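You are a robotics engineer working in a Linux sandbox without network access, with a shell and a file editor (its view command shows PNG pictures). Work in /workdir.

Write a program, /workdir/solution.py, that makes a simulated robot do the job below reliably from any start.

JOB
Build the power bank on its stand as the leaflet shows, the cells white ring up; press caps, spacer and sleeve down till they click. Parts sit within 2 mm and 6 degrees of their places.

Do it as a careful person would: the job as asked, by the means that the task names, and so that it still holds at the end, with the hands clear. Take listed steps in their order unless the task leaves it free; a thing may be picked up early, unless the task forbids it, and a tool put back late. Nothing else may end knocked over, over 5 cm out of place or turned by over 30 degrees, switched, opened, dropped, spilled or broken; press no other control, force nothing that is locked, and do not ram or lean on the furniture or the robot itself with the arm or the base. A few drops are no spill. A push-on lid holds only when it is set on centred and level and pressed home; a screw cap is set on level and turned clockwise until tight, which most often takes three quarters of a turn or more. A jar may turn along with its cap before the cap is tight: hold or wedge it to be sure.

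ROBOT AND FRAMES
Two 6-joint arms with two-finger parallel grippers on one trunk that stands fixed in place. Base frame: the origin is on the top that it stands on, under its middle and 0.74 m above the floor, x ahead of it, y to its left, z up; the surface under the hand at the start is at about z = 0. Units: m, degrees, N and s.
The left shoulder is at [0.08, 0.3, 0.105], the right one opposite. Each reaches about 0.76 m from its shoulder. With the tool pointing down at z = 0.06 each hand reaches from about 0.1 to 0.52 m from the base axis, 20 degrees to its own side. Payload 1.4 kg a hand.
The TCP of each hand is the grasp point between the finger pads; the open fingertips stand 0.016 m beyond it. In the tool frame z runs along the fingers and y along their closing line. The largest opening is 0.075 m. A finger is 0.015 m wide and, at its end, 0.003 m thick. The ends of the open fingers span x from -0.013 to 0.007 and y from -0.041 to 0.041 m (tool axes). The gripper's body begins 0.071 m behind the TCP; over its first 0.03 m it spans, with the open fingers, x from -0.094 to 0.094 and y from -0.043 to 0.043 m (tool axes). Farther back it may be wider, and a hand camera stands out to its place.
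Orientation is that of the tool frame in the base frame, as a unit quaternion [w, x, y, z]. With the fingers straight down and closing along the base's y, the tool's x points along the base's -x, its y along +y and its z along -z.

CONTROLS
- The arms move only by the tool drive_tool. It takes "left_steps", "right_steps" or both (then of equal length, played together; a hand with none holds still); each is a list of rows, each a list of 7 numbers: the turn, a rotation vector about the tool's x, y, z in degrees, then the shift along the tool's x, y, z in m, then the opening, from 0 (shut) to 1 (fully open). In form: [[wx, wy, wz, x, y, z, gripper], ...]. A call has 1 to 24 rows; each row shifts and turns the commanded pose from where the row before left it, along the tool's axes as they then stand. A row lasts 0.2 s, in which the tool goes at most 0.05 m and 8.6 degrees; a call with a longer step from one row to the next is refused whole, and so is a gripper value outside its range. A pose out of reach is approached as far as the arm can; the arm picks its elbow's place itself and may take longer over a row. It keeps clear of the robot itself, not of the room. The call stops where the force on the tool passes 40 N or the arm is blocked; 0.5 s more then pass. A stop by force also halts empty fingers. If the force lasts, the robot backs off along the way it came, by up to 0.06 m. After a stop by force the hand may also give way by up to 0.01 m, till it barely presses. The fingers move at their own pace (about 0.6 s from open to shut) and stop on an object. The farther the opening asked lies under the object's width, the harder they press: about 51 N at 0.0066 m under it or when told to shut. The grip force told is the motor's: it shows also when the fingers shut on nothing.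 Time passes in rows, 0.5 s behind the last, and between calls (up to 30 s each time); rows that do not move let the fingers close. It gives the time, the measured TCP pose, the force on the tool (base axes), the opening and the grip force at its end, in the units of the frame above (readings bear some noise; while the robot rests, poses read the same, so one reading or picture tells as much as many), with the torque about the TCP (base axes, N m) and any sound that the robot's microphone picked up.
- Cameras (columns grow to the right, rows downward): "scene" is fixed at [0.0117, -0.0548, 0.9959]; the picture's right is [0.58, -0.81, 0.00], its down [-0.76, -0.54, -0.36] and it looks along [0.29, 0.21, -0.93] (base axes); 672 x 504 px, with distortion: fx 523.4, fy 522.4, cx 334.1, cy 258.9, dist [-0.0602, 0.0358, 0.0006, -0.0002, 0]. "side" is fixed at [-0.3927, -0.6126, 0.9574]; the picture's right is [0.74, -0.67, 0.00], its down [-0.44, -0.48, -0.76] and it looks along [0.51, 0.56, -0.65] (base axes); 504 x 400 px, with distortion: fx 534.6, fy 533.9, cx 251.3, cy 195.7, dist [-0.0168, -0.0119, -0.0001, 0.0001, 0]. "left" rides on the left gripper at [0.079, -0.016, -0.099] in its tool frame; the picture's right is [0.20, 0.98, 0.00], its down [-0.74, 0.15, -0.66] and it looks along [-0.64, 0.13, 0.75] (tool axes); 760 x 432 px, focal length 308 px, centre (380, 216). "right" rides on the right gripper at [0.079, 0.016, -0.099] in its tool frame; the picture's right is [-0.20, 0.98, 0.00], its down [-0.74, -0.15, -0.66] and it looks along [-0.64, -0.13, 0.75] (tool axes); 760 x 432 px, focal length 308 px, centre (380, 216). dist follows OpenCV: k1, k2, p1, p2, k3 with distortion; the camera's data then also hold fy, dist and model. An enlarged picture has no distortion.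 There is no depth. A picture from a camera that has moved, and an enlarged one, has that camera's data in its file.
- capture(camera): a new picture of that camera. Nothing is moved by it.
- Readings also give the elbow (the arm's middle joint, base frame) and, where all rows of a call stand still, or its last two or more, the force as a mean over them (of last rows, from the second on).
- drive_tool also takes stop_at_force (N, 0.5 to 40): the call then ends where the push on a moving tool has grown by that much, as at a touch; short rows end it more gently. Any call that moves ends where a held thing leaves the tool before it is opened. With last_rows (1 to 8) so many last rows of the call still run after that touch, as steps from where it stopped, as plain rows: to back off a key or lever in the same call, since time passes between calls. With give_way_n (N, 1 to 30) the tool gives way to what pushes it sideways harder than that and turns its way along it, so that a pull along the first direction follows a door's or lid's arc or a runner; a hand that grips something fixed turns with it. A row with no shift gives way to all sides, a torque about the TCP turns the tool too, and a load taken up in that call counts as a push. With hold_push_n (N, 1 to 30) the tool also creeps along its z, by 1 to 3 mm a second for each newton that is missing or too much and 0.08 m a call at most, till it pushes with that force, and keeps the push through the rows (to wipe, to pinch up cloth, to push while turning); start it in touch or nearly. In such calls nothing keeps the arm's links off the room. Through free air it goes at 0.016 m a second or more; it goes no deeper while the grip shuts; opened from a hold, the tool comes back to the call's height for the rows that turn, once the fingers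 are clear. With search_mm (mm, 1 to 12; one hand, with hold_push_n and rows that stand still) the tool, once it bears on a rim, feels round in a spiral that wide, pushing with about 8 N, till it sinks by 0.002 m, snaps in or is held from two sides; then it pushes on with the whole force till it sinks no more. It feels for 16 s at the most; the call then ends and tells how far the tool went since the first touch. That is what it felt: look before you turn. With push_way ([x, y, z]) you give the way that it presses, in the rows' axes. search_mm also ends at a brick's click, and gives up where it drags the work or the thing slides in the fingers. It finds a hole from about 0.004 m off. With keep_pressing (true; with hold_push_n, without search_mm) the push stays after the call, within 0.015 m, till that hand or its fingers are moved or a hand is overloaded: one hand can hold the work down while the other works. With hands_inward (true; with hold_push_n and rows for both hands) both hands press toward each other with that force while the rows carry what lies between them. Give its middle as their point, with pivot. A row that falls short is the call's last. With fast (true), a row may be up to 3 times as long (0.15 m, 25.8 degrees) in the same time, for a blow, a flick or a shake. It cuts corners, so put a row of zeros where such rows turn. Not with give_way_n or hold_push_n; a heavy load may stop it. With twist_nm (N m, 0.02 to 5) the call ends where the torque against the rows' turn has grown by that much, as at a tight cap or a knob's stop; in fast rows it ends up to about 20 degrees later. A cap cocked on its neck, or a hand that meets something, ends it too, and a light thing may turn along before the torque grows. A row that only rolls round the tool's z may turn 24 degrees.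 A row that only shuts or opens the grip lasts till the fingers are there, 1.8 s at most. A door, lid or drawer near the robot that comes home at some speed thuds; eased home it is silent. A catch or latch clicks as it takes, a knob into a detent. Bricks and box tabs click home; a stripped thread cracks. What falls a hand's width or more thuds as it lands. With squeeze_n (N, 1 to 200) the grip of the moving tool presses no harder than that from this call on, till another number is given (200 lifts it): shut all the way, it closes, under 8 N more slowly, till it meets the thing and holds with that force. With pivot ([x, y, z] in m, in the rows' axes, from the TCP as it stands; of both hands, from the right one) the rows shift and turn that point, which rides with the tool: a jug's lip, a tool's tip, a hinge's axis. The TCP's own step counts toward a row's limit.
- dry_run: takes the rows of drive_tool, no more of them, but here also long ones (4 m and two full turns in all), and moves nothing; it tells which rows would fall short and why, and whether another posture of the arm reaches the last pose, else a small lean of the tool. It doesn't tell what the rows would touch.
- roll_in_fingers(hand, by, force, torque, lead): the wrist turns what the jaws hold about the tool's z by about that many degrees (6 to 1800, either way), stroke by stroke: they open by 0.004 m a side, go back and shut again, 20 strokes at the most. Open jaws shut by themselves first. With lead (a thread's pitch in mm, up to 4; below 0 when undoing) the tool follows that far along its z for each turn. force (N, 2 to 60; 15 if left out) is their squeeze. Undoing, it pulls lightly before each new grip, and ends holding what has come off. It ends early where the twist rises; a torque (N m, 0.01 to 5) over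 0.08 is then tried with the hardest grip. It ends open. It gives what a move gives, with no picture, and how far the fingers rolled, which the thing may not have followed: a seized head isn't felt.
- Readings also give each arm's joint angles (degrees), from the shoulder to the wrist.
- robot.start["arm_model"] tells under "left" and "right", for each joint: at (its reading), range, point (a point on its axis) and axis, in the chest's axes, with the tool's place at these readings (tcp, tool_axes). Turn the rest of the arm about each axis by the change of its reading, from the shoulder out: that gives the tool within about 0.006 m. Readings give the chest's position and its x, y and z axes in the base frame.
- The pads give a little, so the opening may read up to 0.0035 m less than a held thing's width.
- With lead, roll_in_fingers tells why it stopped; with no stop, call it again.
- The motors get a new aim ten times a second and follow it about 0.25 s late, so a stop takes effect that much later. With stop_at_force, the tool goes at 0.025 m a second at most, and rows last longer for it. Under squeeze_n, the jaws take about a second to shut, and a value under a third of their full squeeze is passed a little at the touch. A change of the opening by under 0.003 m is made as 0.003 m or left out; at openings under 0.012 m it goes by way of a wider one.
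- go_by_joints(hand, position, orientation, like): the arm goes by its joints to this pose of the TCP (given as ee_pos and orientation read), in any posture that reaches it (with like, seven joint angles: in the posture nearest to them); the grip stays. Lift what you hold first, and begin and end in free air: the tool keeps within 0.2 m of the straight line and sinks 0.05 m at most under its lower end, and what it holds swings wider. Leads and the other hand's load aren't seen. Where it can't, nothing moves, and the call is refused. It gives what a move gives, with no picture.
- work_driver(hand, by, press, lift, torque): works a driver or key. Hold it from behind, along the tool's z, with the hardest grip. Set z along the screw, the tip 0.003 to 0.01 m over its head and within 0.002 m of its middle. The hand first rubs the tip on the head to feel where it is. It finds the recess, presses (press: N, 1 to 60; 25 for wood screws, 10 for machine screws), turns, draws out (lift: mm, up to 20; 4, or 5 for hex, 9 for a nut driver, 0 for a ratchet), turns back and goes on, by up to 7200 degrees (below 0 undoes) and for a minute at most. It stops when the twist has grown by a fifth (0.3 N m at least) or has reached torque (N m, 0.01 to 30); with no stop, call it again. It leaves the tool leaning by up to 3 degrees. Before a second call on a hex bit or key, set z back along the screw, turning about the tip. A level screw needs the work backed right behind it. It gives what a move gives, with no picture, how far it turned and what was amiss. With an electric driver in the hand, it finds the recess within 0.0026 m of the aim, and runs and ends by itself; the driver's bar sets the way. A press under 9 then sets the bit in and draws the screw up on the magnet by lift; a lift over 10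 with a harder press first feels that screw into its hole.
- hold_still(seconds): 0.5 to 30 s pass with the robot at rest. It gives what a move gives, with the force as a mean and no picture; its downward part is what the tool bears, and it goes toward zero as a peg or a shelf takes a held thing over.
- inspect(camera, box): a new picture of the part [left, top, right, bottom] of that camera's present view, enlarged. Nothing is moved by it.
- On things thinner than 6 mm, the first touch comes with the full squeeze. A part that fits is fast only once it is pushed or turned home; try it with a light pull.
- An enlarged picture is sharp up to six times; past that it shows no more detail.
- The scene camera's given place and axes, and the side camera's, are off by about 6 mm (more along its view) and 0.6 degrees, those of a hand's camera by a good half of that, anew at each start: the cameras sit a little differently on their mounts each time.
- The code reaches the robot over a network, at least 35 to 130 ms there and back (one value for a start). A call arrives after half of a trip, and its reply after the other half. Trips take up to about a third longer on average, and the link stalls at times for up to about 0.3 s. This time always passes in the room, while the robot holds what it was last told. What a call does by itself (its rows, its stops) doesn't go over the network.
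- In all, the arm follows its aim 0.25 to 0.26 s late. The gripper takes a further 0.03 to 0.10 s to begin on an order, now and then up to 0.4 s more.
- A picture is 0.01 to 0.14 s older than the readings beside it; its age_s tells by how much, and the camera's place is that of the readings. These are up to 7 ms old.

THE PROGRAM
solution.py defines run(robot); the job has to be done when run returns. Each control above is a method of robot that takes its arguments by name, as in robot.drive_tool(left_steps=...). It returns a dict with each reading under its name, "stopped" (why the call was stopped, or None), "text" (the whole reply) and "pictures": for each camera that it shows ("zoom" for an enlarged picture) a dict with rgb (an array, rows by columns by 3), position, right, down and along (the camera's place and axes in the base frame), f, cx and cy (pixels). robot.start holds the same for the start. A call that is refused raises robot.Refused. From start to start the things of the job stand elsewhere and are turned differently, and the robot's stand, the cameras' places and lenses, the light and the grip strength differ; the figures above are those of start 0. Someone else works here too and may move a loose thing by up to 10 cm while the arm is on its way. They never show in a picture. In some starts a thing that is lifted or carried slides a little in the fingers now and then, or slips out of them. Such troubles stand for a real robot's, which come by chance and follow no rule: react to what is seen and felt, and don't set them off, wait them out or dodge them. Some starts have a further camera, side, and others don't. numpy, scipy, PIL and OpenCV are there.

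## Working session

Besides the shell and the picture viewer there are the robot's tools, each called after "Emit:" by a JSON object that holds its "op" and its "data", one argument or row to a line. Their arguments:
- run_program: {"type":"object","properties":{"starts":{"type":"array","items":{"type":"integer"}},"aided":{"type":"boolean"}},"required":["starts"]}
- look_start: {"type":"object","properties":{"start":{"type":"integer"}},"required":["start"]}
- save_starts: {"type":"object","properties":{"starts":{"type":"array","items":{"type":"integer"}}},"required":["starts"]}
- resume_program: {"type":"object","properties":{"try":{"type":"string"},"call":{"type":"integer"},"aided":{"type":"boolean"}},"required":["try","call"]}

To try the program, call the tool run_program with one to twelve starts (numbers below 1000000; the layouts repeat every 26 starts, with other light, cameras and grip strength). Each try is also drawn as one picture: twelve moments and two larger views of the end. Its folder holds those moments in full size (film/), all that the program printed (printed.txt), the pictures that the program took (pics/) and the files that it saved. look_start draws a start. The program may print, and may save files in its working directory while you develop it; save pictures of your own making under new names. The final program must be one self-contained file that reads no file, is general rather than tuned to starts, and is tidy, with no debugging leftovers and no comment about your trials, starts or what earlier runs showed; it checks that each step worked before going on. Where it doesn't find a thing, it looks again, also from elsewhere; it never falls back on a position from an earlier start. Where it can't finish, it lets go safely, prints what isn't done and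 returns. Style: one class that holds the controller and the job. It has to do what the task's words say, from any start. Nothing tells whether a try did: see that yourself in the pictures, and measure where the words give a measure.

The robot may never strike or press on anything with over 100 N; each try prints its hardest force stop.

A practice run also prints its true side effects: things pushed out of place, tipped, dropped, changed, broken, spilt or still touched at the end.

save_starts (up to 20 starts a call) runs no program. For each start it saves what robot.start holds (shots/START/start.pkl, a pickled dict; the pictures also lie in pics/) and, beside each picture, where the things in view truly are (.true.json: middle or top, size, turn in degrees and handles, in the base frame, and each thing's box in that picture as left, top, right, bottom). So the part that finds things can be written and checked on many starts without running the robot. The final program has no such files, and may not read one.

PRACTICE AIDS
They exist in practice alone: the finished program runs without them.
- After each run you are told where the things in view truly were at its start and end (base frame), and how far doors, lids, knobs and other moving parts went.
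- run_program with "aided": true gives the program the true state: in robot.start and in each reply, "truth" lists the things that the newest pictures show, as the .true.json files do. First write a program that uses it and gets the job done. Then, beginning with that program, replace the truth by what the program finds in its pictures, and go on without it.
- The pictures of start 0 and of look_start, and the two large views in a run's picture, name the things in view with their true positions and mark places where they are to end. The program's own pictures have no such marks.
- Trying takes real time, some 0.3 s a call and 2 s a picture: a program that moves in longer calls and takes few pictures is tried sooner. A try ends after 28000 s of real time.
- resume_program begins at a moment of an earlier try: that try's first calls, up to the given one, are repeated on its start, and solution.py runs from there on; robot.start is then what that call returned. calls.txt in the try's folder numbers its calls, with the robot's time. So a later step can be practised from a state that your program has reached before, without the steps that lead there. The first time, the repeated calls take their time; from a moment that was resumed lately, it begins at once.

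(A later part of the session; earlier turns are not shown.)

```bash
cd /workdir; cat src/f_job.py; sed -n 1,330p src/g_class.py
```

```text
# ---------------------------------------------------------------- the job

DOWN = turn(EY, np.pi)
FLIPS = np.array([np.eye(4), turn(EZ, np.pi)])
TIP = 16 * MM


def resting(kind, axis, degrees):
    """The pose of a part that lies on the table, turned over about the axis, with its middle over the origin."""
    over = turn(axis, degrees * DEG)
    corners = apply(over, MODELS[kind].corners)
    return shift(*-(corners.min(0) + corners.max(0))[:2] / 2, -corners[:, 2].min()) @ over


def grips(tips, leans=range(-30, 41, 10), bite=0.0, spin=0):
    """Tool poses in a part's axes, with the fingertips at the given heights (mm). The fingers close across
    the part turned by spin, and lean about a point that is a bite behind their tips (degrees)."""
    return [flat(0, 0, (z + max(bite, 4 * abs(np.sin(lean * DEG)))) * MM, spin * DEG) @ turn(EY, -lean * DEG) @ DOWN
            @ shift(z=bite * MM - TIP) for z in tips for lean in leans]


def span(shape, grip):
    """How wide a shape is between the fingers."""
    return np.ptp(shape.corners @ grip[:3, 1])


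def part(kind, seats=(), lead=0, sink=0, holds=(), squeeze=0, guides=(), press=None, waits=0.0, tumbles=(),
         twins=(0, 180)):
    """A part's data, lengths in mm. Seats: x and z on the stand. Lead: how high over its seat it first meets
    its place. Sink: how far it then goes in by the shoulder alone. Holds: its grips. Guides: the parts that show
    its place. Press: 'held', or the height and the gap at which the fingertips press it home. Waits: the height
    at which it is laid out. Tumbles: the turns after which it also lies still."""
    shape = MODELS[kind]
    return Record(kind=kind, seats=[shift(x * MM, 0, z * MM) for x, z in seats], lead=lead * MM, sink=sink * MM,
                  grips=np.array(holds), width=max((span(shape, grip) for grip in holds), default=0), squeeze=squeeze,
                  guides=guides, press=press, waits=shift(z=waits * MM), thin=shape.high[2] < 0.02,
                  rests=[np.eye(4)] + [resting(kind, *tumble) for tumble in tumbles],
                  twins=[shift(*shape.middle) @ turn(EX, a * DEG) @ shift(*-shape.middle) for a in twins])


PARTS = {p.kind: p for p in (
    part('stand', twins=[0]),
    part('holder', twins=[0]),
    part('foot cap', [(0, 14)], 4.5, 1.5, grips([2.6]), 20, ('stand',), (5, 0), waits=13),
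    part('plate', [(0, 19)], 7.5, 1, grips([-0.6]), 15, ('stand',), waits=13),
    part('spacer', [(0, 21)], 6, 4, grips([10]), 30, ('stand',), 'held', twins=(0, 90, 180, 270)),
    part('cell', [(x, 22) for x in ROW], 21, 6, grips([50], range(-100, 101, 10), 6), 25, ('spacer', 'stand', 'cell'),
         tumbles=[(EY, 90)]),
    part('bridge', [(0, 79.5)], 7.5, 6, grips([3.5]), 25, ('spacer', 'stand', 'cell'), waits=2.5),
    part('board', [(0, 89.8)], 4.7, 2, grips([-1]), 15, ('bridge', 'stand'), waits=13),
    part('sleeve', [(0, 19)], 71, 6, grips([60, 46, 32]), 30, ('bridge', 'stand', 'board'), 'held', tumbles=[(EX, 90)]),
    part('top cap', [(0, 101.5)], 4, 2, grips([3.8]), 20, ('sleeve', 'stand'), (7, 14)),
    part('dust cap', [(x, 103.5) for x in PORTS], 5, 3,
         grips([5]) + grips([5], range(-60, 61, 10), spin=90) + grips([2.5], (-150, -135, -120, 120, 135, 150), spin=90),
         15, ('top cap', 'sleeve'), (9, 0), tumbles=[(EX, 59), (EX, 90), (EX, 180)]))}
SKEWS = np.array([shift(z=TIP) @ turn(EX, a * DEG) @ shift(z=-TIP) for a in (0, -35, 35)])
LOOKALIKES = (('spacer', 'top cap'), ('foot cap', 'holder', 'fingers'))
PEEKS = np.array([turn(EZ, yaw * DEG) @ turn(EY, lean * DEG) @ DOWN @ shift(0.015, 0, -0.09)
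                  for yaw in range(0, 360, 20) for lean in (-30, -15, 0, 15, 30)])
SEARCH_ORDER = ['stand', 'plate', 'sleeve', 'top cap', 'bridge', 'board', 'spacer', 'holder', 'foot cap',
                *['dust cap'] * 2, *['cell'] * 5]

# The sleeve is too wide to be gripped as it lies. One finger dips into an open end, under the upper wall,
# and tips it up about its far edge till the wall is in line with the fingers and can be pinched.
ENDS = np.array([np.eye(4), shift(z=86 * MM) @ turn(EY, np.pi)])
RIM, FAR_EDGE, BITE = shift(0, 14.1 * MM, 86 * MM), shift(y=-14.7 * MM), 20 * MM
DIPS = np.array([28, 35, 42]) * DEG
PINCHES = np.array([shift(x * MM, 0, -BITE) @ turn(EY, lean * DEG) @ DOWN @ flip @ shift(z=-TIP)
                    for x in (-22, 0, 22) for lean in range(-45, 46, 15) for flip in FLIPS])


def hooking(dip, share):
    """In the lying sleeve's axes: where a pinch is counted from, when that share of the tipping is done."""
    tipped = FAR_EDGE @ turn(EX, -share * dip) @ inv(FAR_EDGE)
    return tipped @ RIM @ turn(EX, (share - 1) * dip) @ shift(y=(1 - share) * BITE * np.tan(dip) / 2)


BEFORE, HOOKED, TIPPED = (np.array([hooking(dip, share) @ shift(z=back) @ PINCHES for dip in DIPS])
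                          for share, back in ((0, BITE + 14 * MM), (0, 0), (1, 0)))
HOOK_COSTS = np.array([[-6], [-4], [4]]) + (PINCHES[:, 0, 3] / 0.025) ** 2

SIGNS = {'left': np.array([-1, 1, 1, 1, 1, -1]), 'right': np.array([1, 1, 1, 1, -1, 1])}
FRICTION = np.array([0.4, 1.0, 0.75, 0.55, 0.45, 0.35]) * DEG
SCATTER = np.array([0.1, 0.2, 0.27, 0.15, 0.08, 0.13]) * DEG
BACK = np.array([1.3, 1.5, 1.8, 1.5, 1.3, 1.5]) * DEG
OFFSETS = np.array([1.6, 0.8, 1.0, 3, 2, 3.5]) * DEG
DRIFT = np.array([0.15, 0.35, 0.2, 0.2, 0.15, 0.15]) * DEG
PLAY = 0.1 * DEG
STILL, SLIP = np.zeros((6, 6)), spread(4, 0.1, 4, 0.5, 7, 0.3)
SHOVE = spread(6, 6, 0.1, 0.1, 0.1, 3)
LOOKOUTS = ((60, 60), (-45, 60), (60, -45), (0, 0), (-80, 30), (30, -80))
STEP, STEP_TURN = 0.045, 8 * DEG


def symmetries(kind, X):
    """The turns about its own axis after which a thing at pose X looks the same and can be gripped."""
    if kind == 'cell':
        level = np.arctan2(X[2, 1], X[2, 0])
        return np.array([turn(EZ, level + a * DEG) for a in range(0, 360, 15 if X[2, 2] > 0.7 else 180)])
    return FLIPS[:1] if kind == 'sleeve' and X[2, 2] < 0.7 else FLIPS


def depth_of(X, shape, grip):
    """How far the fingertips reach down beside a thing at pose X."""
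    return apply(X, shape.corners)[:, 2].max() - apply(X @ grip, EZ * TIP)[2] + 5 * MM * np.sin(tilt_of(X @ grip @ DOWN))


def lever(shape):
    """How far from its middle a part's fit is felt."""
    return min(1.8 * (shape.high[0] - shape.high[1]), 0.048)


def sideways(miss, shape):
    """How far a miss puts the worse end of a part aside."""
    return np.hypot(miss[0], abs(miss[1]) + lever(shape) * abs(miss[5]))


def excess(amount, scale):
    return (np.maximum(amount, 0) / scale) ** 2


def eased(count):
    return (1 - np.cos(np.arange(1, count + 1) * np.pi / count)) / 2


def best_turns(rates, miss):
    """The joint turns, the shoulder's left out, that promise the least miss when their own scatter is counted."""
    options = []
    for chosen in itertools.product((0, 1), (0,), (0, 1), (0, 1), (0, 1), (0, 1)):
        A = rates * chosen
        turns = -np.linalg.solve(A.T @ A + 20 * np.eye(6), A.T @ miss)
        if any(chosen):
            options.append((np.sum((miss + A @ turns) ** 2) + 0.4 * np.sum((A * SCATTER) ** 2), turns * chosen))
    return min(options, key=lambda option: option[0])[1]


def level_spread(X, *sigma):
    """A spread along the base's axes, carried into those of the pose X."""
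    A = adjoint(frame(X[:3, :3].T))
    return A @ spread(*sigma) @ A.T


def finger_spread(X, cov):
    """A spread about the fingertips along the tool's axes, carried into those of a thing held at pose X."""
    A = adjoint(inv(X) @ shift(z=TIP - 4 * MM))
    return A @ cov @ A.T


class Trouble(Exception):
    """A step has not worked."""


class PowerBankBuilder:
    """Keeps one Kalman estimate of the arms' errors, the cameras and the parts, and builds by it."""

    def __init__(self, robot):
        self.robot, self.reading = robot, robot.start
        self.cov, self.nodes = np.zeros((0, 0)), []
        self.hands = [self.new_hand(name) for name in BASES]
        self.scene = self.new_camera('scene', None, spread(7, 7, 12, 0.7, 0.7, 0.7))
        self.things = [self.new_node(kind, None, None, np.eye(6), shape=MODELS[kind], part=PARTS[kind], seat=None,
                                     last=None, tried=[]) for kind in SEARCH_ORDER]
        self.stand = self.things[0]
        self.stand.seat = np.eye(4)
        self.heights, self.cards = np.full(COLUMNS.shape[:2], np.inf), np.zeros(COLUMNS.shape[:2], bool)
        self.field, self.clicks, self.failures, self.attempt = None, 0, [], None

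    # ------------------------------------------------------------ the estimate

    def new_node(self, kind, parent, pose, cov, **more):
        node = Record(kind=kind, parent=parent, pose=pose, slot=slice(len(self.cov), len(self.cov) + len(cov)), **more)
        self.cov = block_diag(self.cov, cov)
        self.nodes.append(node)
        return node

    def new_hand(self, name):
        """A hand's errors are a lasting offset and a passing play for each joint."""
        hand = self.new_node('hand', None, None, np.diag(np.r_[OFFSETS, np.full(6, PLAY)] ** 2), name=name,
                             base=BASES[name], error=np.zeros((2, 6)), read=self.joints(name),
                             sag=np.zeros(6), friction=FRICTION, lag_cov=np.tile(np.diag([0.5 * DEG, 0.15 * DEG]) ** 2, (6, 1, 1)), opening=0.075, held=None, anchored=False)
        hand.aim = hand.read
        hand.camera = self.new_camera(name, hand, spread(4, 4, 4, 0.4, 0.4, 0.4))
        return hand

    def new_camera(self, name, parent, cov):
        picture = self.robot.start['pictures'][name]
        gain = table_gain(picture['rgb'])
        return self.new_node('camera', parent, inv(self.pose(parent)) @ camera_pose(picture), cov, name=name,
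                             gain=np.ones(3) if gain is None else gain, f=picture['f'],
                             centre=np.array([picture['cx'], picture['cy']]), size=np.array(picture['rgb'].shape[1::-1]))

    def pose(self, node):
        if node is None:
            return np.eye(4)
        if node.kind == 'hand':
            return forward(node.base, node.read + node.error.sum(0))
        return self.pose(node.parent) @ node.pose

    def rates(self, node):
        """How a node moves, in its own axes, with each error of the estimate."""
        if node is None:
            return np.zeros((6, len(self.cov)))
        rates = self.rates(node.parent)
        if node.kind == 'hand':
            rates[:, node.slot] = np.tile(jacobian(node.base, node.read + node.error.sum(0)), 2)
        else:
            rates = adjoint(inv(node.pose)) @ rates
            rates[:, node.slot] += np.eye(6)
        return rates

    def relative(self, a, b):
        """The pose of b in the axes of a, and its rates."""
        Z = inv(self.pose(a)) @ self.pose(b)
        return Z, self.rates(b) - adjoint(inv(Z)) @ self.rates(a)

    def doubt(self, a, b):
        """How far from its estimate b may well be, as seen from a."""
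        H = self.relative(a, b)[1][:3]
        return np.sqrt(np.trace(H @ self.cov @ H.T))

    def update(self, H, information, pull):
        PH = self.cov @ H.T
        gain = PH @ np.linalg.inv(np.eye(len(H)) + information @ H @ PH)
        self.cov = self.cov - gain @ information @ PH.T
        self.cov = (self.cov + self.cov.T) / 2
        change = gain @ pull
        for node in self.nodes:
            if node.kind == 'hand':
                node.error = node.error + change[node.slot].reshape(2, 6)
            elif node.pose is not None:
                node.pose = nudge(node.pose, change[node.slot])

    def expect(self, a, b, X, *sigma):
        """Takes it as measured that b has the pose X in the axes of a."""
        Z, H = self.relative(a, b)
        information = np.linalg.inv(spread(*sigma))
        self.update(H, information, information @ offset(Z, X))

    def restart(self, node, parent, pose, cov):
        node.parent, node.pose = parent, pose
        self.cov[node.slot], self.cov[:, node.slot] = 0, 0
        self.cov[node.slot, node.slot] = cov

    def redefine(self, node, parent, pose, H):
        T = np.eye(len(self.cov))
        T[node.slot] = H
        node.parent, node.pose, self.cov = parent, pose, T @ self.cov @ T.T

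    def attach(self, node, parent):
        self.redefine(node, parent, *self.relative(parent, node))

    def loosen(self, node, cov):
        self.cov[node.slot, node.slot] += cov

    def found(self, *kinds):
        return [t for t in self.things if t.pose is not None and (not kinds or t.kind in kinds)]

    def built(self, *kinds):
        return [t for t in self.found(*kinds) if t.seat is not None]

    # ------------------------------------------------------------ seeing

    def photograph(self, camera, things=()):
        """All of a camera's view, or the part of it that shows the given things."""
        low, high = np.zeros(2), camera.size
        if things:
            where = np.vstack([pixels(camera, apply(self.relative(camera, t)[0], t.shape.corners)) for t in things])
            where = np.clip(where, 0, camera.size)
            half = camera.size / 2 * np.clip(np.max((np.ptp(where, axis=0) + 40) / camera.size), 0.25 if camera.parent else 0.17, 1)
            middle = np.clip((where.min(0) + where.max(0)) / 2, half, camera.size - half)
            low, high = middle - half, middle + half
        picture = self.robot.inspect(camera=camera.name, box=np.r_[low, high].tolist())['pictures']['zoom']
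        gain = table_gain(picture['rgb'])
        camera.gain = camera.gain if gain is None else gain
        return Record(image=picture['rgb'] * camera.gain.astype(np.float32), f=picture['f'], camera=camera,
                      centre=np.array([picture['cx'], picture['cy']]) - 0.5,
                      fingers=[(inv(camera.pose), jaws(self.width(camera.parent)), 1.0 * MM)] if camera.parent else [])

    def overview(self):
        """A sharp view from the scene camera."""
        whole = self.robot.capture(camera='scene')['pictures']['scene']
        tile = self.scene.size / 3
        boxes = [np.clip(np.r_[tile * at - 3, tile * np.add(at, 1) + 3], 0, np.tile(self.scene.size, 2))
                 for at in itertools.product(range(3), repeat=2)]
        view = mosaic(whole, [self.robot.inspect(camera='scene', box=b.tolist())['pictures']['zoom'] for b in boxes], 3)
        view.camera, view.fingers = self.scene, []
        self.loosen(self.scene, spread(0.5, 0.5, 0.5, 0.03, 0.03, 0.03))
        return view

    def kept(self, view):
        """Ties a hand's view to the place where it was taken, so that it still serves after the hand has moved."""
        node = self.new_node('camera', view.camera, np.eye(4), STILL)
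        self.attach(node, None)
        view.camera = node
        return view

    def blockers(self, view, thing, Z):
        """The fingers and the things that may stand before the given one in the view."""
        def extent(X, shape):
            middle = apply(X, (shape.low + shape.high) / 2)
            return unit(middle), np.arcsin(min(np.linalg.norm(shape.high - shape.low) / 2 / np.linalg.norm(middle), 1))

        way, size = extent(Z, thing.shape)
        blockers, to_camera = list(view.fingers), inv(self.pose(view.camera))
        for other in self.found():
            Y = to_camera @ self.pose(other)
            other_way, other_size = extent(Y, other.shape)
            open_to_view = other is thing or other is self.stand or (other.kind, thing.kind) == ('foot cap', 'plate')
            if not open_to_view and way @ other_way > np.cos(size + other_size):
                blockers.append((Y, other.shape, 0.5 * MM))
        return blockers

    def absorb(self, view, thing, fit):
        Z, H = self.relative(view.camera, thing)
        slop = spread(0.1, 0.1, 0.15, 0.3, 0.3, 100) if thing.kind == 'cell' else spread(0.1, 0.1, 0.15, 0.2, 0.1, 0.1)
        soften = np.linalg.inv((5 if thing.kind in ('stand', 'holder') else 1) * np.eye(6) + fit.information @ slop)
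        self.update(H, soften @ fit.information, soften @ (fit.information @ offset(Z, fit.pose) + fit.pull))

    def measure(self, view, thing, moved):
        """The fit of a thing in the view, where enough of it shows."""
        Z, H = self.relative(view.camera, thing)
        if not np.any(inside(view, pixels(view, apply(Z, thing.shape.corners)))):
            return None
        prior = 1.5 * (H @ self.cov @ H.T + moved) + spread(0.4, 0.4, 0.4, 0.3, 0.3, 0.3)
        fit = fit_pose(view, Z, thing.shape, prior, self.blockers(view, thing, Z))
        self.note('observe', view, thing, Z, fit, fit is not None and fit.match > 0.6)
        if fit and np.trace(prior[:3, :3]) > 0.016 ** 2:
            return fit if fit.match + min(fit.share, 0.75) / 2 > 1.13 else None
        return fit if fit and (fit.share >= 0.15 or fit.count >= 25 and fit.match > 0.8) else None

    def observe(self, view, thing, least=0.6, moves=(STILL,)):
        """Corrects the estimate by how the thing shows in the view, and tells whether it does. It may have
        moved by any of the given spreads, but each wider one has to fit clearly better."""
        best = None
        for moved in moves:
            fit = self.measure(view, thing, moved) if least < 1 else None
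            if fit and fit.match >= least:
                best, least = (fit, moved), fit.match
            least += 0.1
        if best:
            self.loosen(thing, best[1])
            self.absorb(view, thing, best[0])
        return best is not None

    def study_fingers(self, hand):
        """Finds where the camera sits on the hand, from the fingertips in its view."""
        shape = jaws(self.width(hand))
        tips = self.new_node('tips', hand, np.eye(4), STILL, shape=model(shape.bodies[:2]))
        for things in ([], [tips]):
            view = self.photograph(hand.camera, things)
            Z, H = self.relative(hand.camera, hand)
            fit = fit_pose(view, Z, shape, 1.5 * H @ self.cov @ H.T + spread(0.3, 0.3, 0.3, 0.1, 0.1, 0.1))
            if fit and fit.match > 0.85:
                self.absorb(view, hand, fit)

    def read_label(self, view, sleeve):
        """Gives the sleeve the axes in which its label, a little nearer to the top end, fits best."""
        Z = self.relative(view.camera, sleeve)[0]
        fits = [fit_pose(view, Z @ end, sleeve.shape, spread(2, 2, 2, 1, 1, 1), view.fingers) for end in ENDS]
        self.note('label', [fit and round(fit.match, 2) for fit in fits])
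        self.relabel(sleeve, ENDS[np.argmax([fit.match if fit else 0 for fit in fits])])

    def candidates(self, view, thing):
        """Fits of the thing at the places where its colour shows, each with a score."""
        eye, part, shape = self.pose(view.camera), thing.part, thing.shape
        rests = part.rests if thing.kind == 'sleeve' else [part.waits]
        found = []
        for rest in rests:
            upright = rest[2, 2] > 0.7
            spin = 0.01 if thing.kind == 'cell' and upright else 5
            sigma = (5, 5, 7, 0.7, 0.7, spin) if view.camera is self.scene else (6, 6, 10, 2.5, 2.5, spin)
            places = likely_places(coarsened(view), eye, thing.kind, rest, SEARCH_ORDER.count(thing.kind) + 3)
            for X in (place @ flip @ rest for place in places for flip in FLIPS[:2 - upright]):
                fit = None if self.taken(X, shape) else fit_pose(view, inv(eye) @ X, shape, level_spread(X, *sigma), view.fingers)
                if fit:
                    found.append(Record(view=view, fit=fit, place=X, score=fit.match * min(1, fit.share / 0.7)))
        return found

    def taken(self, X, shape):
        """Whether a known thing or the robot itself is where the shape would be."""
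        middle = apply(X, (shape.low + shape.high) / 2)
        return (any(prism_distance(self.pose(t), t.shape.high, t.shape.high[2], middle) < 0.012 for t in self.found())
                or any(prism_distance(Y, (r, r), height, middle) < 0.003 for Y, r, height in FIXTURES))

    def search(self, views):
        """Looks for the missing things in the views."""
        options, unseen = {}, []
        for thing in (t for t in self.things if t.pose is None and t.last is None):
            if thing.kind not in options:
                options[thing.kind] = sorted((c for view in views for c in self.candidates(view, thing) if c.score > 0.62),
                                             key=lambda c: c.score + 0.1 * (c.view.camera is self.scene))
            while options[thing.kind] and thing.pose is None:
                best = options[thing.kind].pop()
                eye = self.pose(best.view.camera)
                X = eye @ best.fit.pose
                way = X[:3, 3] - eye[:3, 3]
                rest = flat(*(eye[:3, 3] + way * (best.place[2, 3] - eye[2, 3]) / way[2]),
                            yaw_of(X @ inv(best.place))) @ frame(best.place[:3, :3])
                if not self.taken(rest, thing.shape):
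                    self.restart(thing, None, rest, STILL)
                    self.unsure(thing, 40, 2.5 if thing.kind == 'bridge' else 0.4, 0.3, 10)
                    self.absorb(best.view, thing, best.fit)
                    self.note('adopt', best.view, thing, best.fit.pose, best.fit, True)
                    unseen += [(view, thing) for view in views if view is not best.view and not self.observe(view, thing, 0.85)]
        for view, thing in unseen:
            self.observe(view, thing, 0.7)

    def carve(self, view):
        """Notes as free whatever the view looks through on its way to the table or a known thing."""
        eye = self.pose(view.camera)
        coarse = coarsened(view)
        ground = cv2.morphologyEx(coloured(coarse, 'table', 'card').astype(np.uint8), cv2.MORPH_OPEN, np.ones((3, 3), np.uint8))
        for thing in self.found():
            if view.camera is self.scene or thing.part.thin:
                ground |= silhouette(coarse, inv(eye) @ self.pose(thing), thing.shape, 0.006)
        ground = cv2.morphologyEx(ground, cv2.MORPH_CLOSE, np.ones((7, 7), np.uint8))
        self.heights = np.minimum(self.heights, free_heights(coarse, eye, ground > 0))
        if view.camera is self.scene:
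            self.cards |= lookup(coarse, coloured(coarse, 'card'), apply(inv(eye), FEET))
        for thing in self.found():
            X, height = self.pose(thing), thing.shape.high[2]
            self.heights[prism_distance(X, thing.shape.high, height, FEET + EZ * apply(X, EZ * height / 2)[2]) < 0.012] = 0
        self.field = None

    def survey(self):
        """Folds the arms and finds the parts and the free room."""
        views = []
        for hand in self.hands:
            bearing = hand.read[0]
            self.anchor(hand)
            self.move(hand, [self.stance(hand, bearing, 0.32, 10), self.stance(hand, bearing)])
            self.study_fingers(hand)
        for inward in (0, 45):
            for hand in self.hands:
                self.move(hand, [self.stance(hand, -np.sign(hand.base[1]) * inward * DEG)])
            views += [self.kept(self.photograph(hand.camera)) for hand in self.hands] + [self.overview()]
        self.search(views)
        for view in views:
            if self.doubt(view.camera, self.stand) < 0.008:
                self.carve(view)

    # ------------------------------------------------------------ things that have fallen or were moved

    def miss(self, thing):
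        """Notes that a thing is no longer where it was."""
        thing.last = apply(self.pose(thing), thing.shape.middle)
        self.note('LOST', thing, thing.last)
        if thing is not self.stand:
            thing.pose = thing.seat = None

    def gone(self, view, thing):
        """Whether bare ground shows in the view where the thing should be."""
        shown = silhouette(coarsened(view), self.relative(view.camera, thing)[0], thing.shape, 0)
        bare = coloured(coarsened(view), 'table', 'card')[shown]
        return len(bare) > 50 and bare.mean() > (0.7 if thing.part.thin and thing.part.seats else 0.35)

    def sights(self, views, thing):
        """Each view with its camera's pose and its votes for the missing thing."""
        alike = next((kinds for kinds in LOOKALIKES if thing.kind in kinds), [thing.kind])
        sights = []
        for view in views:
            eye, coarse = self.pose(view.camera), coarsened(view)
            shapes = [(inv(eye) @ self.pose(other), other.shape) for other in self.found(*alike) if other is not thing]
            shapes += [(X, Record(corners=points)) for X, fingers, _ in view.fingers for points, _ in fingers.bodies if 'fingers' in alike]
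            explained = np.zeros(coarse.image.shape[:2], bool)
            for X, shape in shapes:
                explained |= silhouette(coarse, X, shape, 0.003)
            sights.append((coarse, eye, colour_votes(coarse, thing.kind, explained, coarse.f / eye[2, 3])))
        return sights

    def close_views(self, thing):
        """Takes a hand to two places over the thing, from which it sees two sides of it."""
        costs = np.zeros((2, len(PEEKS)))
        for _ in range(2):
            X = frame(p=apply(self.pose(thing), thing.shape.middle)) @ shift(z=0.3 * max(thing.shape.high[2] - 0.02, 0)) @ PEEKS
            total = self.crowding(X, 0, self.strain(X, 0) + costs, [], 0.075)
```

```bash
cd /workdir; sed -n 331,700p src/g_class.py; cat src/h_plan.py
```

```text
            h, k = np.unravel_index(total.argmin(), total.shape)
            hand = self.hands[h]
            hand.opening = 0.075
            self.park(self.mate(hand))
            self.travel(hand, self.posture(hand, X[k]))
            eyes = (X @ hand.camera.pose)[:, :3, 3]
            costs += 30 * np.exp(-np.sum((eyes - eyes[k]) ** 2, 1) / 0.09 ** 2)
            costs[1 - h] += 5
            yield hand

    def identify(self, thing, poses, views):
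        """Gives the thing that one of the poses, or of their twins the other way up, whose edges fit the views best."""
        def suppose(X):
            A = adjoint(shift(*thing.shape.middle))
            self.restart(thing, None, X, A @ spread(3, 3, 3, 6, 6, 0.01 if thing.kind == 'cell' else 5) @ A.T)

        options = []
        for X in (X @ twin for X in poses for twin in thing.part.twins):
            suppose(X)
            fits = [fit for view in views if (fit := self.measure(view, thing, STILL))]
            options.append((sum(fit.match * fit.share for fit in fits) / max(sum(fit.share for fit in fits), 0.8), X))
        self.note('identify', thing, [(round(float(m), 2), round(float(X[2, 2]), 1)) for m, X in options])
        match, X = max(options, key=lambda option: option[0])
        suppose(X)
        return match > 0.6 and any([self.observe(view, thing) for view in views])

    def leads(self, thing, views):
        """Rough poses of the missing thing that haven't been followed up yet, those near its last place first."""
        everywhere = np.c_[BENCH, [0, 0.03 + self.stack_height()]]
        regions = [everywhere]
        if thing.last is not None:
            regions.insert(0, np.clip(thing.last + [[-0.13, -0.13, -1], [0.13, 0.13, 0.02]], *everywhere))
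        sights = self.sights(views, thing)
        for region in regions:
            for X, merit in likely_poses(sights, thing.shape, thing.part.rests, region, 0.05)[:2]:
                middle = apply(X, thing.shape.middle)
                if merit > 0.06 and all(np.linalg.norm((middle - tried)[:2]) > 0.03 for tried in thing.tried):
                    self.note('rough', thing, middle, merit / 1000)
                    thing.tried.append(middle)
                    yield X

    def examine(self, thing, X, views):
        """Looks from close by whether the thing lies near the pose X."""
        shape, wide, close = thing.shape, [], []
        self.restart(thing, None, X, STILL)
        region = apply(X, shape.middle) + [[-0.05], [0.05]]
        for hand in self.close_views(thing):
            wide.append(self.kept(self.photograph(hand.camera)))
            for other in self.found('stand', 'holder'):
                if other is not thing:
                    self.observe(wide[-1], other, 0.8)
            poses = [X for X, _ in likely_poses(self.sights(wide + views, thing), shape, thing.part.rests, region, 0.004)[:3]]
            self.restart(thing, None, poses[0], STILL)
            close.append(self.kept(self.photograph(hand.camera, [thing])))
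        self.note('closeup', thing, wide, close, views, poses)
        return self.identify(thing, poses, close)

    def track_down(self, thing, views):
        """Finds a thing that may lie anyhow: roughly by its colour, then by its edges."""
        before = thing.pose
        for X in self.leads(thing, views):
            try:
                if self.examine(thing, X, views):
                    thing.last, thing.tried = None, []
                    return
            except Trouble as trouble:
                print(f'{thing.kind}: {trouble}')
                self.let_go()
            thing.pose = before

    def stack_height(self):
        return max(t.seat[2, 3] + t.shape.high[2] for t in self.built())

    # ------------------------------------------------------------ moving

    def joints(self, name):
        angles = np.array(self.reading[name + '_joint angles'])[[0, 1, 3, 4, 5, 6]]
        return (angles - [0, 0, 90, 0, 90, 0]) * SIGNS[name] * DEG

    def width(self, hand):
        return self.reading[hand.name + '_width']

    def take_reading(self, reading):
        """A joint that has turned has a new play, and its offset has changed a little."""
        self.reading = reading
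        self.clicks += reading['text'].count('snap')
        for hand in self.hands:
            read = self.joints(hand.name)
            travel, hand.read = np.abs(read - hand.read), read
            stays = np.exp(-travel / (0.6 * DEG))
            keep = np.ones(len(self.cov))
            keep[hand.slot] = np.r_[np.ones(6), stays]
            self.cov *= np.outer(keep, keep)
            hand.error[1] *= stays
            drift = DRIFT ** 2 * (travel + 0.5 * travel[1:4].sum())
            self.loosen(hand, np.diag(np.r_[drift, PLAY ** 2 * (1 - stays ** 2)]))

    def anchor(self, hand):
        """Makes the present pose the commanded one, from which all rows are counted."""
        aim = hand.read
        X = forward(hand.base, aim)
        self.take_reading(self.robot.go_by_joints(hand=hand.name, position=X[:3, 3].tolist(),
                                                  orientation=np.roll(Rotation.from_matrix(X[:3, :3]).as_quat(), 1).tolist(),
                                                  like=list(self.reading[hand.name + '_joint angles'])))
        hand.aim, hand.anchored = aim, True

    def send(self, hand, aims, **options):
        """Leads the arm's command through the given joint angles, a row for each."""
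        rows, aim = [], hand.aim
        for goal in aims:
            for count in itertools.count(1):
                X = forward(hand.base, np.linspace(aim, goal, count + 1))
                steps = np.array([offset(A, B) for A, B in zip(X, X[1:])])
                if np.all(np.linalg.norm(steps.reshape(-1, 2, 3), axis=2) <= [STEP * 1.08, STEP_TURN * 1.05]):
                    break
            rows += [[*(d[3:] / DEG).tolist(), *d[:3].tolist(), hand.opening / 0.075] for d in steps]
            aim = goal
        for first in range(0, len(rows), 24):
            self.take_reading(self.robot.drive_tool(**{hand.name + '_steps': rows[first:first + 24]}, **options))
            if self.reading['stopped'] or 'out of reach' in self.reading['text']:
                hand.aim, hand.anchored = hand.read, False
                if 'left the tool' in self.reading['text'] and hand.held:
                    self.lose(hand)
                raise Trouble(f'the {hand.name} arm was stopped: {self.reading["stopped"] or "out of reach"}')
        hand.aim = aim

    def follow(self, hand, goals, scatter=2.0, **options):
        """Leads each joint through the goals, ahead of them by the angle that its friction takes. What is
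        missed at the end corrects the tracked command and the friction, unless scatter is None (in touch)."""
        goals = np.array(goals)
        still = np.abs(goals - hand.read).max(0) < 0.06 * DEG
        aims, at, side, run, total = [], hand.read, np.zeros(6), np.zeros(6), 0
        for goal in goals:
            way = np.where(still | (np.abs(goal - at) < 1e-6), side, np.sign(goal - at))
            run, total = np.abs(goal - at) + run * (way == side), total + np.abs(goal - at).max()
            at, side = goal, way
            aims.append(np.clip(goal + hand.sag + hand.friction * side, *LIMITS))
        self.send(hand, aims, **options)
        hand.lag_cov += np.diag([0.2 * DEG, 0.12 * DEG]) ** 2 * total
        if scatter:
            rates = np.c_[np.ones(6), side] * (run > 0.8 * DEG)[:, None]
            PH = np.einsum('jab,jb->ja', hand.lag_cov, rates)
            gain = PH / (np.sum(PH * rates, 1) + (scatter * SCATTER) ** 2)[:, None]
            change = gain * np.clip(goals[-1] - hand.read, -2 * DEG, 2 * DEG)[:, None]
            hand.lag_cov -= gain[:, :, None] * PH[:, None]
            hand.sag = hand.sag + change[:, 0]
            hand.friction = np.clip(hand.friction + change[:, 1], 0.3 * FRICTION, 2 * FRICTION)

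    def move(self, hand, stops, pace=1.0, **options):
        """Turns the joints to each stop in turn, easing in and out."""
        goals = [hand.read]
        for stop in stops:
            X = forward(hand.base, np.linspace(goals[-1], stop, 5))
            length = np.linalg.norm(np.reshape([offset(A, B) for A, B in zip(X, X[1:])], (-1, 2, 3)), axis=2).sum(0)
            count = int(np.max(length / [STEP, STEP_TURN]) * 1.6 / pace) + 2
            goals += list(goals[-1] + np.outer(eased(count), stop - goals[-1]))
        self.follow(hand, goals[1:], **options)

    def glide(self, hand, X, speed=0.03, **options):
        """Takes the tool along a straight line to the pose X."""
        start = self.pose(hand)
        d = offset(start, X)
        count = int(max(np.linalg.norm(d[:3]), 0.15 * np.linalg.norm(d[3:])) / speed / 0.2) + 3
        self.follow(hand, [self.posture(hand, nudge(start, t * d)) for t in eased(count)], **options)

    def approach(self, hand, goal):
        """Brings the joints that are off the goal to it, slowly and always from the same side."""
        back = BACK * (np.abs(goal - hand.read) > 1e-9)
        start = np.maximum(goal - back, LIMITS[0])
        self.follow(hand, [*(hand.read + np.outer(eased(3 + int(np.abs(start - hand.read).max() / (3 * DEG))), start - hand.read)),
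                           *(goal + np.outer(np.linspace(1, 0, 10) ** 2, start - goal))], 1.0)

    def lower(self, hand, X, within):
        """Takes the tool straight down to the pose X, and mends its height with the shoulder."""
        self.glide(hand, X, 0.02)
        for _ in range(7):
            miss = offset(X, self.pose(hand))
            self.note('lowered', miss)
            high = self.pose(hand)[2, 3] - X[2, 3]
            if abs(miss[0]) > 3.5 * MM or abs(miss[1]) > 2.5 * MM:
                self.glide(hand, shift(z=0.008) @ X)
                self.glide(hand, X, 0.01)
            elif abs(high) > within:
                self.approach(hand, hand.read + np.eye(6)[1] * high / self.reach(hand))
            else:
                return

    def reach(self, hand):
        """The shoulder's lever."""
        return np.linalg.norm(self.pose(hand)[:2, 3] - hand.base[:2]) - SHOULDER[0]

    def grip(self, hand, opening, **options):
        hand.opening = float(np.clip(opening, 0, 0.075))
        self.send(hand, [hand.aim], **options)

    def posture(self, hand, X):
        """The joint readings that bring the tool to the pose X, or as near to it as they can."""
        inward = unit((hand.base - X[:3, 3]) * [1, 1, 0] - EZ * max(X[2, 3] - 0.2, 0))
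        for k in range(40):
            q = inverse(hand.base, frame(p=inward * 0.01 * k) @ X)
            if np.all(np.isfinite(q)):
                return np.clip(q - hand.error.sum(0), LIMITS[0] + DEG, LIMITS[1] - DEG)
        raise Trouble('a pose is out of reach')

    def stance(self, hand, bearing, radius=0.2, lean=3):
        """The folded arm, its hand over everything on the table."""
        return inverse(hand.base, flat(*hand.base, bearing) @ shift(radius, 0, 0.165) @ turn(EY, -lean * DEG) @ DOWN)

    def room(self):
        if self.field is None:
            self.field = distance_field(self.heights)
        return self.field

    def clearance(self, hand, q, near=(), width=None):
        """The room that the arm has to spare in each posture. The fingers may touch the near things. With
        a width, it is that of the empty hand, so wide open, when the other arm is out of the way."""
        carried = hand_balls(width or max(hand.opening, self.width(hand)))
        if hand.held and not width:
            carried = np.vstack([carried, load_balls(hand.held.pose, hand.held.shape)])
        centres, radii, spare = arm_balls(hand.base, np.nan_to_num(q) + hand.error.sum(0), carried)
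        gaps = np.minimum(room_distance(self.room(), centres) + 0.005, centres[..., 2] + 0.01 * (radii < 0.004))
        for X, radius, height in FIXTURES:
            own = (np.arange(len(radii)) >= len(carried)) & np.allclose(X[:3, 3], hand.base)
            gaps = np.minimum(gaps, prism_distance(X, (radius, radius), height, centres) - np.minimum(radii, 0.015) + own)
        for thing in self.found():
            if all(thing is not h.held for h in self.hands):
                exempt = (radii < 0.015) * any(thing is t for t in near)
                gaps = np.minimum(gaps, prism_distance(self.pose(thing), thing.shape.high, thing.shape.high[2], centres) + exempt)
        if not width:
            mate = self.mate(hand)
            for centre, radius, _ in zip(*arm_balls(mate.base, mate.read + mate.error.sum(0), ROUGH_HAND)):
                gaps = np.minimum(gaps, np.linalg.norm(centres - centre, axis=-1) - radius - 0.02)
        return (gaps - radii - spare).min(-1)

    def mate(self, hand):
        return self.hands[hand is self.hands[0]]

    def route(self, hand, goal):
        """Stops on a clear way to the goal: lifted and drawn in as far as the things on the way demand."""
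        def lifted(q):
            X = forward(hand.base, q + hand.error.sum(0))
            inward = unit((hand.base - X[:3, 3]) * [1, 1, 0])
            room = max(np.linalg.norm(X[:2, 3] - hand.base[:2]) - 0.2, -0.1)
            return [q] + [self.posture(hand, frame(p=EZ * up + inward * min(back, room)) @ X)
                          for up in (0.03, 0.06, 0.1, 0.15, 0.2) for back in (0, 0.06, 0.14, 0.3) if back < 2 * up]

        ends = np.array([hand.read, goal])
        tips, slim = forward(hand.base, ends)[:, :3, 3], np.minimum(self.clearance(hand, ends), 0.02)

        def spare(a, b):
            q = np.linspace(a, b, int(np.abs(b - a).max() / (4 * DEG)) + 3)
            away = np.linalg.norm(forward(hand.base, q)[:, None, :3, 3] - tips, axis=2)
            wanted = np.minimum(slim - 0.003 + 0.12 * away, 0.022).min(1)
            return min((self.clearance(hand, q) - wanted).min(), 0)

        def length(a, b):
            return np.abs((b - a) * [2, 3, 2, 1, 1, 0.7]).max() + 0.1 * (a is not b)

        starts, finishes = ([(q, spare(end, q) if k else 0) for k, q in enumerate(lifted(end))] for end in ends)
        ways = sorted(itertools.product(starts, finishes), key=lambda w: (
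            length(starts[0][0], w[0][0]) + length(w[0][0], w[1][0]) + length(w[1][0], finishes[0][0])))
        best, stops = -np.inf, None
        for (a, room_a), (b, room_b) in ways:
            if min(room_a, room_b) > best and (room := min(room_a, room_b, spare(a, b))) > best:
                best, stops = room, [a, b, goal]
            if best == 0:
                break
        self.note('route', hand, best, stops)
        return [q for q, before in zip(stops, [hand.read] + stops) if np.abs(q - before).max() > 1e-9], best

    def travel(self, hand, goal):
        if not hand.anchored and self.clearance(hand, hand.read) > 0.008:
            self.anchor(hand)
        stops, room = self.route(hand, goal)
        if room < -0.015:
            raise Trouble(f'the {hand.name} arm has no clear way')
        if stops:
            self.move(hand, stops, 0.3 if room < -0.004 else 0.8 if hand.held else 1.0)

    def park(self, hand, outward=60):
        """Folds the arm and swings it outward by so many degrees, or as near to that as there is room."""
        stances = np.array([self.stance(hand, np.sign(hand.base[1]) * a * DEG) for a in np.linspace(outward, 0, 5)])
        best = stances[np.minimum(self.clearance(hand, stances, width=0.075), 0.03).argmax()]
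        if np.abs(best - hand.read).max() > 3 * DEG:
            self.travel(hand, best)

    # ------------------------------------------------------------ choosing grips

    def strain(self, X, rise):
        """For each hand, how awkward it is to take the tool to the poses X, straight down from so much higher."""
        lowest = (X[..., 2, :3] @ HAND_CORNERS.T).min(-1) + X[..., 2, 3]
        shared = (np.arccos(np.clip(-X[..., 2, 2], -1, 1)) / (22 * DEG)) ** 2 + excess(0.012 - lowest, 0.002)
        costs = []
        for hand in self.hands:
            q = np.array([inverse(hand.base, shift(z=z) @ X) for z in (0, rise)]) - hand.error.sum(0)
            room, elbow = slack(q).min(0), np.nan_to_num(q[..., 2]).min(0)
            radius = np.linalg.norm(X[..., :2, 3] - hand.base[:2], axis=-1)
            costs.append(shared + 50 * (room < 2.5 * DEG) + excess(9 * DEG - room, 4 * DEG) + excess(-35 * DEG - elbow, 10 * DEG)
                         + excess(0.17 - radius, 0.025) + excess(radius - 0.33, 0.12))
            for Y in (Y for name, Y in self.failures if name == hand.name):
                costs[-1] += 4 * np.exp(-np.sum(((X - Y) / [0.3, 0.3, 0.3, 0.03]) ** 2, (-1, -2)))
        return np.array(costs)

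    def crowding(self, X, rise, costs, near, width):
        """The costs of the tool poses X, raised for the lack of room round the hand."""
        for hand, cost in zip(self.hands, costs):
            usable = cost < min(100, costs.min() + 40)
            if usable.any():
                q = np.stack([inverse(hand.base, shift(z=z) @ X[usable]) for z in (0, rise)]) - hand.error.sum(0)
                room = self.clearance(hand, q, near, width).min(0)
                cost[usable] += excess(0.004 - room, 0.004)
            cost[~usable] += 100
        return costs

    def seat_costs(self, thing):
        """The free seats, both ways round, and their costs by hand and grip. A row fills toward the camera."""
        part = thing.part
        filled = np.array([t.seat[0, 3] for t in self.built(part.kind)])
        free = np.array([seat for seat in part.seats if seat[0, 3] not in filled])
        seats = (free[:, None] @ FLIPS).reshape(-1, 4, 4)
        X = self.pose(self.stand) @ seats[:, None] @ part.grips
        costs = self.crowding(X, part.lead, self.strain(X, part.lead + 0.012), self.built() + [thing], part.width)
        for k, seat in enumerate(seats):
            ahead = -seat[0, 0] * (filled - seat[0, 3]) > 0
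            behind = -seat[0, 0] * (free[:, 0, 3] - seat[0, 3]) < 0
            costs[:, k] += (3 * ahead.any() + behind.sum()) * (part.kind == 'cell')
        return seats, costs

    def free_spots(self, thing, rests):
        """Poses for the thing on the bare table, the place that each belongs to, and a cost for tightness and detour."""
        points = FEET[::5, ::5].reshape(-1, 3)
        points = points[(points[:, 0] > 0.1) & (points[:, 0] < 0.44) & (np.abs(points[:, 1] - 0.12) < 0.45)]
        places = np.array([shift(*point) @ rest for point in points for rest in rests])
        outline = load_balls(np.eye(4), thing.shape)[:, :3] @ np.swapaxes(places[:, :3, :3], 1, 2) + places[:, None, :3, 3]
        outline[..., 2] = 0.005
        room = room_distance(self.room(), outline)
        for X, radius, _ in FIXTURES:
            room = np.minimum(room, prism_distance(X, (radius, radius), 1, outline) - 0.04)
        for other in self.found():
            if other is not thing:
                margin = 0.01 * (other.shape.high[2] > 0.05 or other is self.stand)
                room = np.minimum(room, prism_distance(self.pose(other), other.shape.high, other.shape.high[2], outline) - margin)
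        bare = distance_transform_edt(~binary_opening(self.cards, np.ones((3, 3)))) * GRID
        room = np.minimum(room, room_distance(bare[..., None], outline)).min(1)
        poses = [(k, places[k] @ T) for k in np.flatnonzero(room > 0.012) for T in symmetries(thing.kind, places[k])]
        if not poses:
            raise Trouble(f'there is no room to set the {thing.kind} down')
        owners = np.array([k for k, _ in poses], int)
        detour = sum(np.linalg.norm(places[:, :2, 3] - self.pose(end)[:2, 3], axis=1) for end in (thing, self.stand))
        return np.array([X for _, X in poses]), owners, excess(0.04 - room[owners], 0.012) + 4 * detour[owners]

    def plan(self, thing):
        """The next leg of a thing's way: hand, turn of its axes, grip, and the seat or the spot where it ends.
        Where there is no other way, a dust cap is taken askew; it then tilts into line with the fingers."""
        part, turns = thing.part, symmetries(thing.kind, self.pose(thing))
        skews = SKEWS if thing.kind == 'dust cap' else SKEWS[:1]
        X = self.pose(thing) @ turns[:, None, None] @ part.grips @ skews[:, None]
        crosswise = np.abs(part.grips[:, 0, 1])
        unusual = crosswise + (skews[:, 1, 2, None] != 0) * (15 + 200 * crosswise)
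        near = [thing] + self.built() * (thing.parent is self.stand)
        picks = self.crowding(X, 0.025, self.strain(X, 0.025) + unusual, near, part.width + 0.012).reshape(2, -1, len(part.grips))
        seats, sets = self.seat_costs(thing)
        direct = onward = sets.min(1)
        if (picks.min(1) + direct).min() > 8 and part.grips[:, 2, 3].max() > TIP + 2 * MM:
            spots, relays = self.relays(thing, part.grips, picks.min(1), direct)
            onward = np.minimum(direct, relays.min(1))
        total = picks.min(1) + onward
        h, k = np.unravel_index(total.argmin(), total.shape)
        t, s = divmod(picks[h, :, k].argmin(), len(skews))
        return Record(thing=thing, hand=self.hands[h], turn=turns[t], grip=part.grips[k], skew=skews[s], cost=total.min(),
                      seat=seats[sets[h, :, k].argmin()], spot=spots[relays[h, :, k].argmin()] if onward[h, k] < direct[h, k] else None)

    def relays(self, thing, grips, picks, direct):
        """Spots at which the thing may change hands or grips, up to twice, and the cost from there on by hand
        and grip. The room round the hand is only worked out for the places that would be chosen."""
        rests = [turn(EZ, a * DEG) for a in range(0, 1 if thing.kind == 'cell' else 180, 30)]
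        if self.pose(thing)[2, 2] < 0.2 and thing.kind != 'sleeve':
            rests += [turn(EZ, a * DEG) @ thing.part.rests[1] for a in range(0, 360, 30)]
        spots, owners, tight = self.free_spots(thing, rests)
        X = spots[:, None] @ grips
        costs, checked = self.strain(X, 0.025), set()
        for _ in range(25):
            onward = direct
            for _ in range(2):
                resting = np.full(owners.max() + 1, np.inf)
                np.minimum.at(resting, owners, (costs + onward[:, None]).min((0, 2)))
                relays = costs + (resting[owners] + tight + 6)[:, None]
                onward = np.minimum(direct, relays.min(1))
            place = owners[(relays + picks[:, None]).min((0, 2)).argmin()]
            if place in checked:
                break
            checked.add(place)
            here = owners == place
            costs[:, here] = self.crowding(X[here], 0.025, costs[:, here], [thing], thing.part.width + 0.014)
        return spots, relays

    def resting_spot(self, hand):
        """Where to stand the held thing so that it can be fetched again."""
        thing, h = hand.held, hand is self.hands[1]
        grips = np.vstack([thing.part.grips, [inv(thing.pose)]])
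        picks, direct = np.full((2, 2, len(grips)), np.inf)
        picks[int(h), -1], direct[:, :-1] = 0, self.seat_costs(thing)[1].min(1)
        spots, relays = self.relays(thing, grips, picks, direct)
        return spots[relays[int(h), :, -1].argmin()]

    def hook_costs(self, sleeve, X):
        """By hand, dip and pinch, the cost of hooking the top end of the sleeve as it lies at pose X."""
        costs = np.maximum(self.strain(X @ BEFORE, 0.03), self.strain(X @ TIPPED, 0.02)) + HOOK_COSTS
        for poses in (X @ BEFORE, X @ HOOKED):
            costs = self.crowding(poses, 0.02, costs, [sleeve], 0.034)
        return costs

    def turning_spot(self, hand, pinch):
        """Where and with which dip to lay down the sleeve, pinched at its foot, so that its top can be hooked."""
        sleeve, h = hand.held, int(hand is self.hands[1])
        spots, _, tight = self.free_spots(sleeve, [turn(EZ, a * DEG) @ sleeve.part.rests[1] for a in range(0, 360, 30)])
        here = self.strain(spots[:, None] @ ENDS[1] @ HOOKED[:, pinch], 0.06)[h] + HOOK_COSTS[:, pinch]
        there = self.strain(spots[:, None] @ HOOKED[1], 0.06) + HOOK_COSTS[1]
        options = []
        for k in np.argsort(here.min(1) + there.min((0, 2)) + tight)[:16]:
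            costs = self.hook_costs(sleeve, spots[k] @ ENDS[1])[h, :, pinch]
            options.append((costs.min() + self.hook_costs(sleeve, spots[k]).min() + tight[k], k, costs.argmin()))
        cost, k, dip = min(options)
        self.note('turning', spots[k][:3, 3], cost / 1000)
        return spots[k], dip
```

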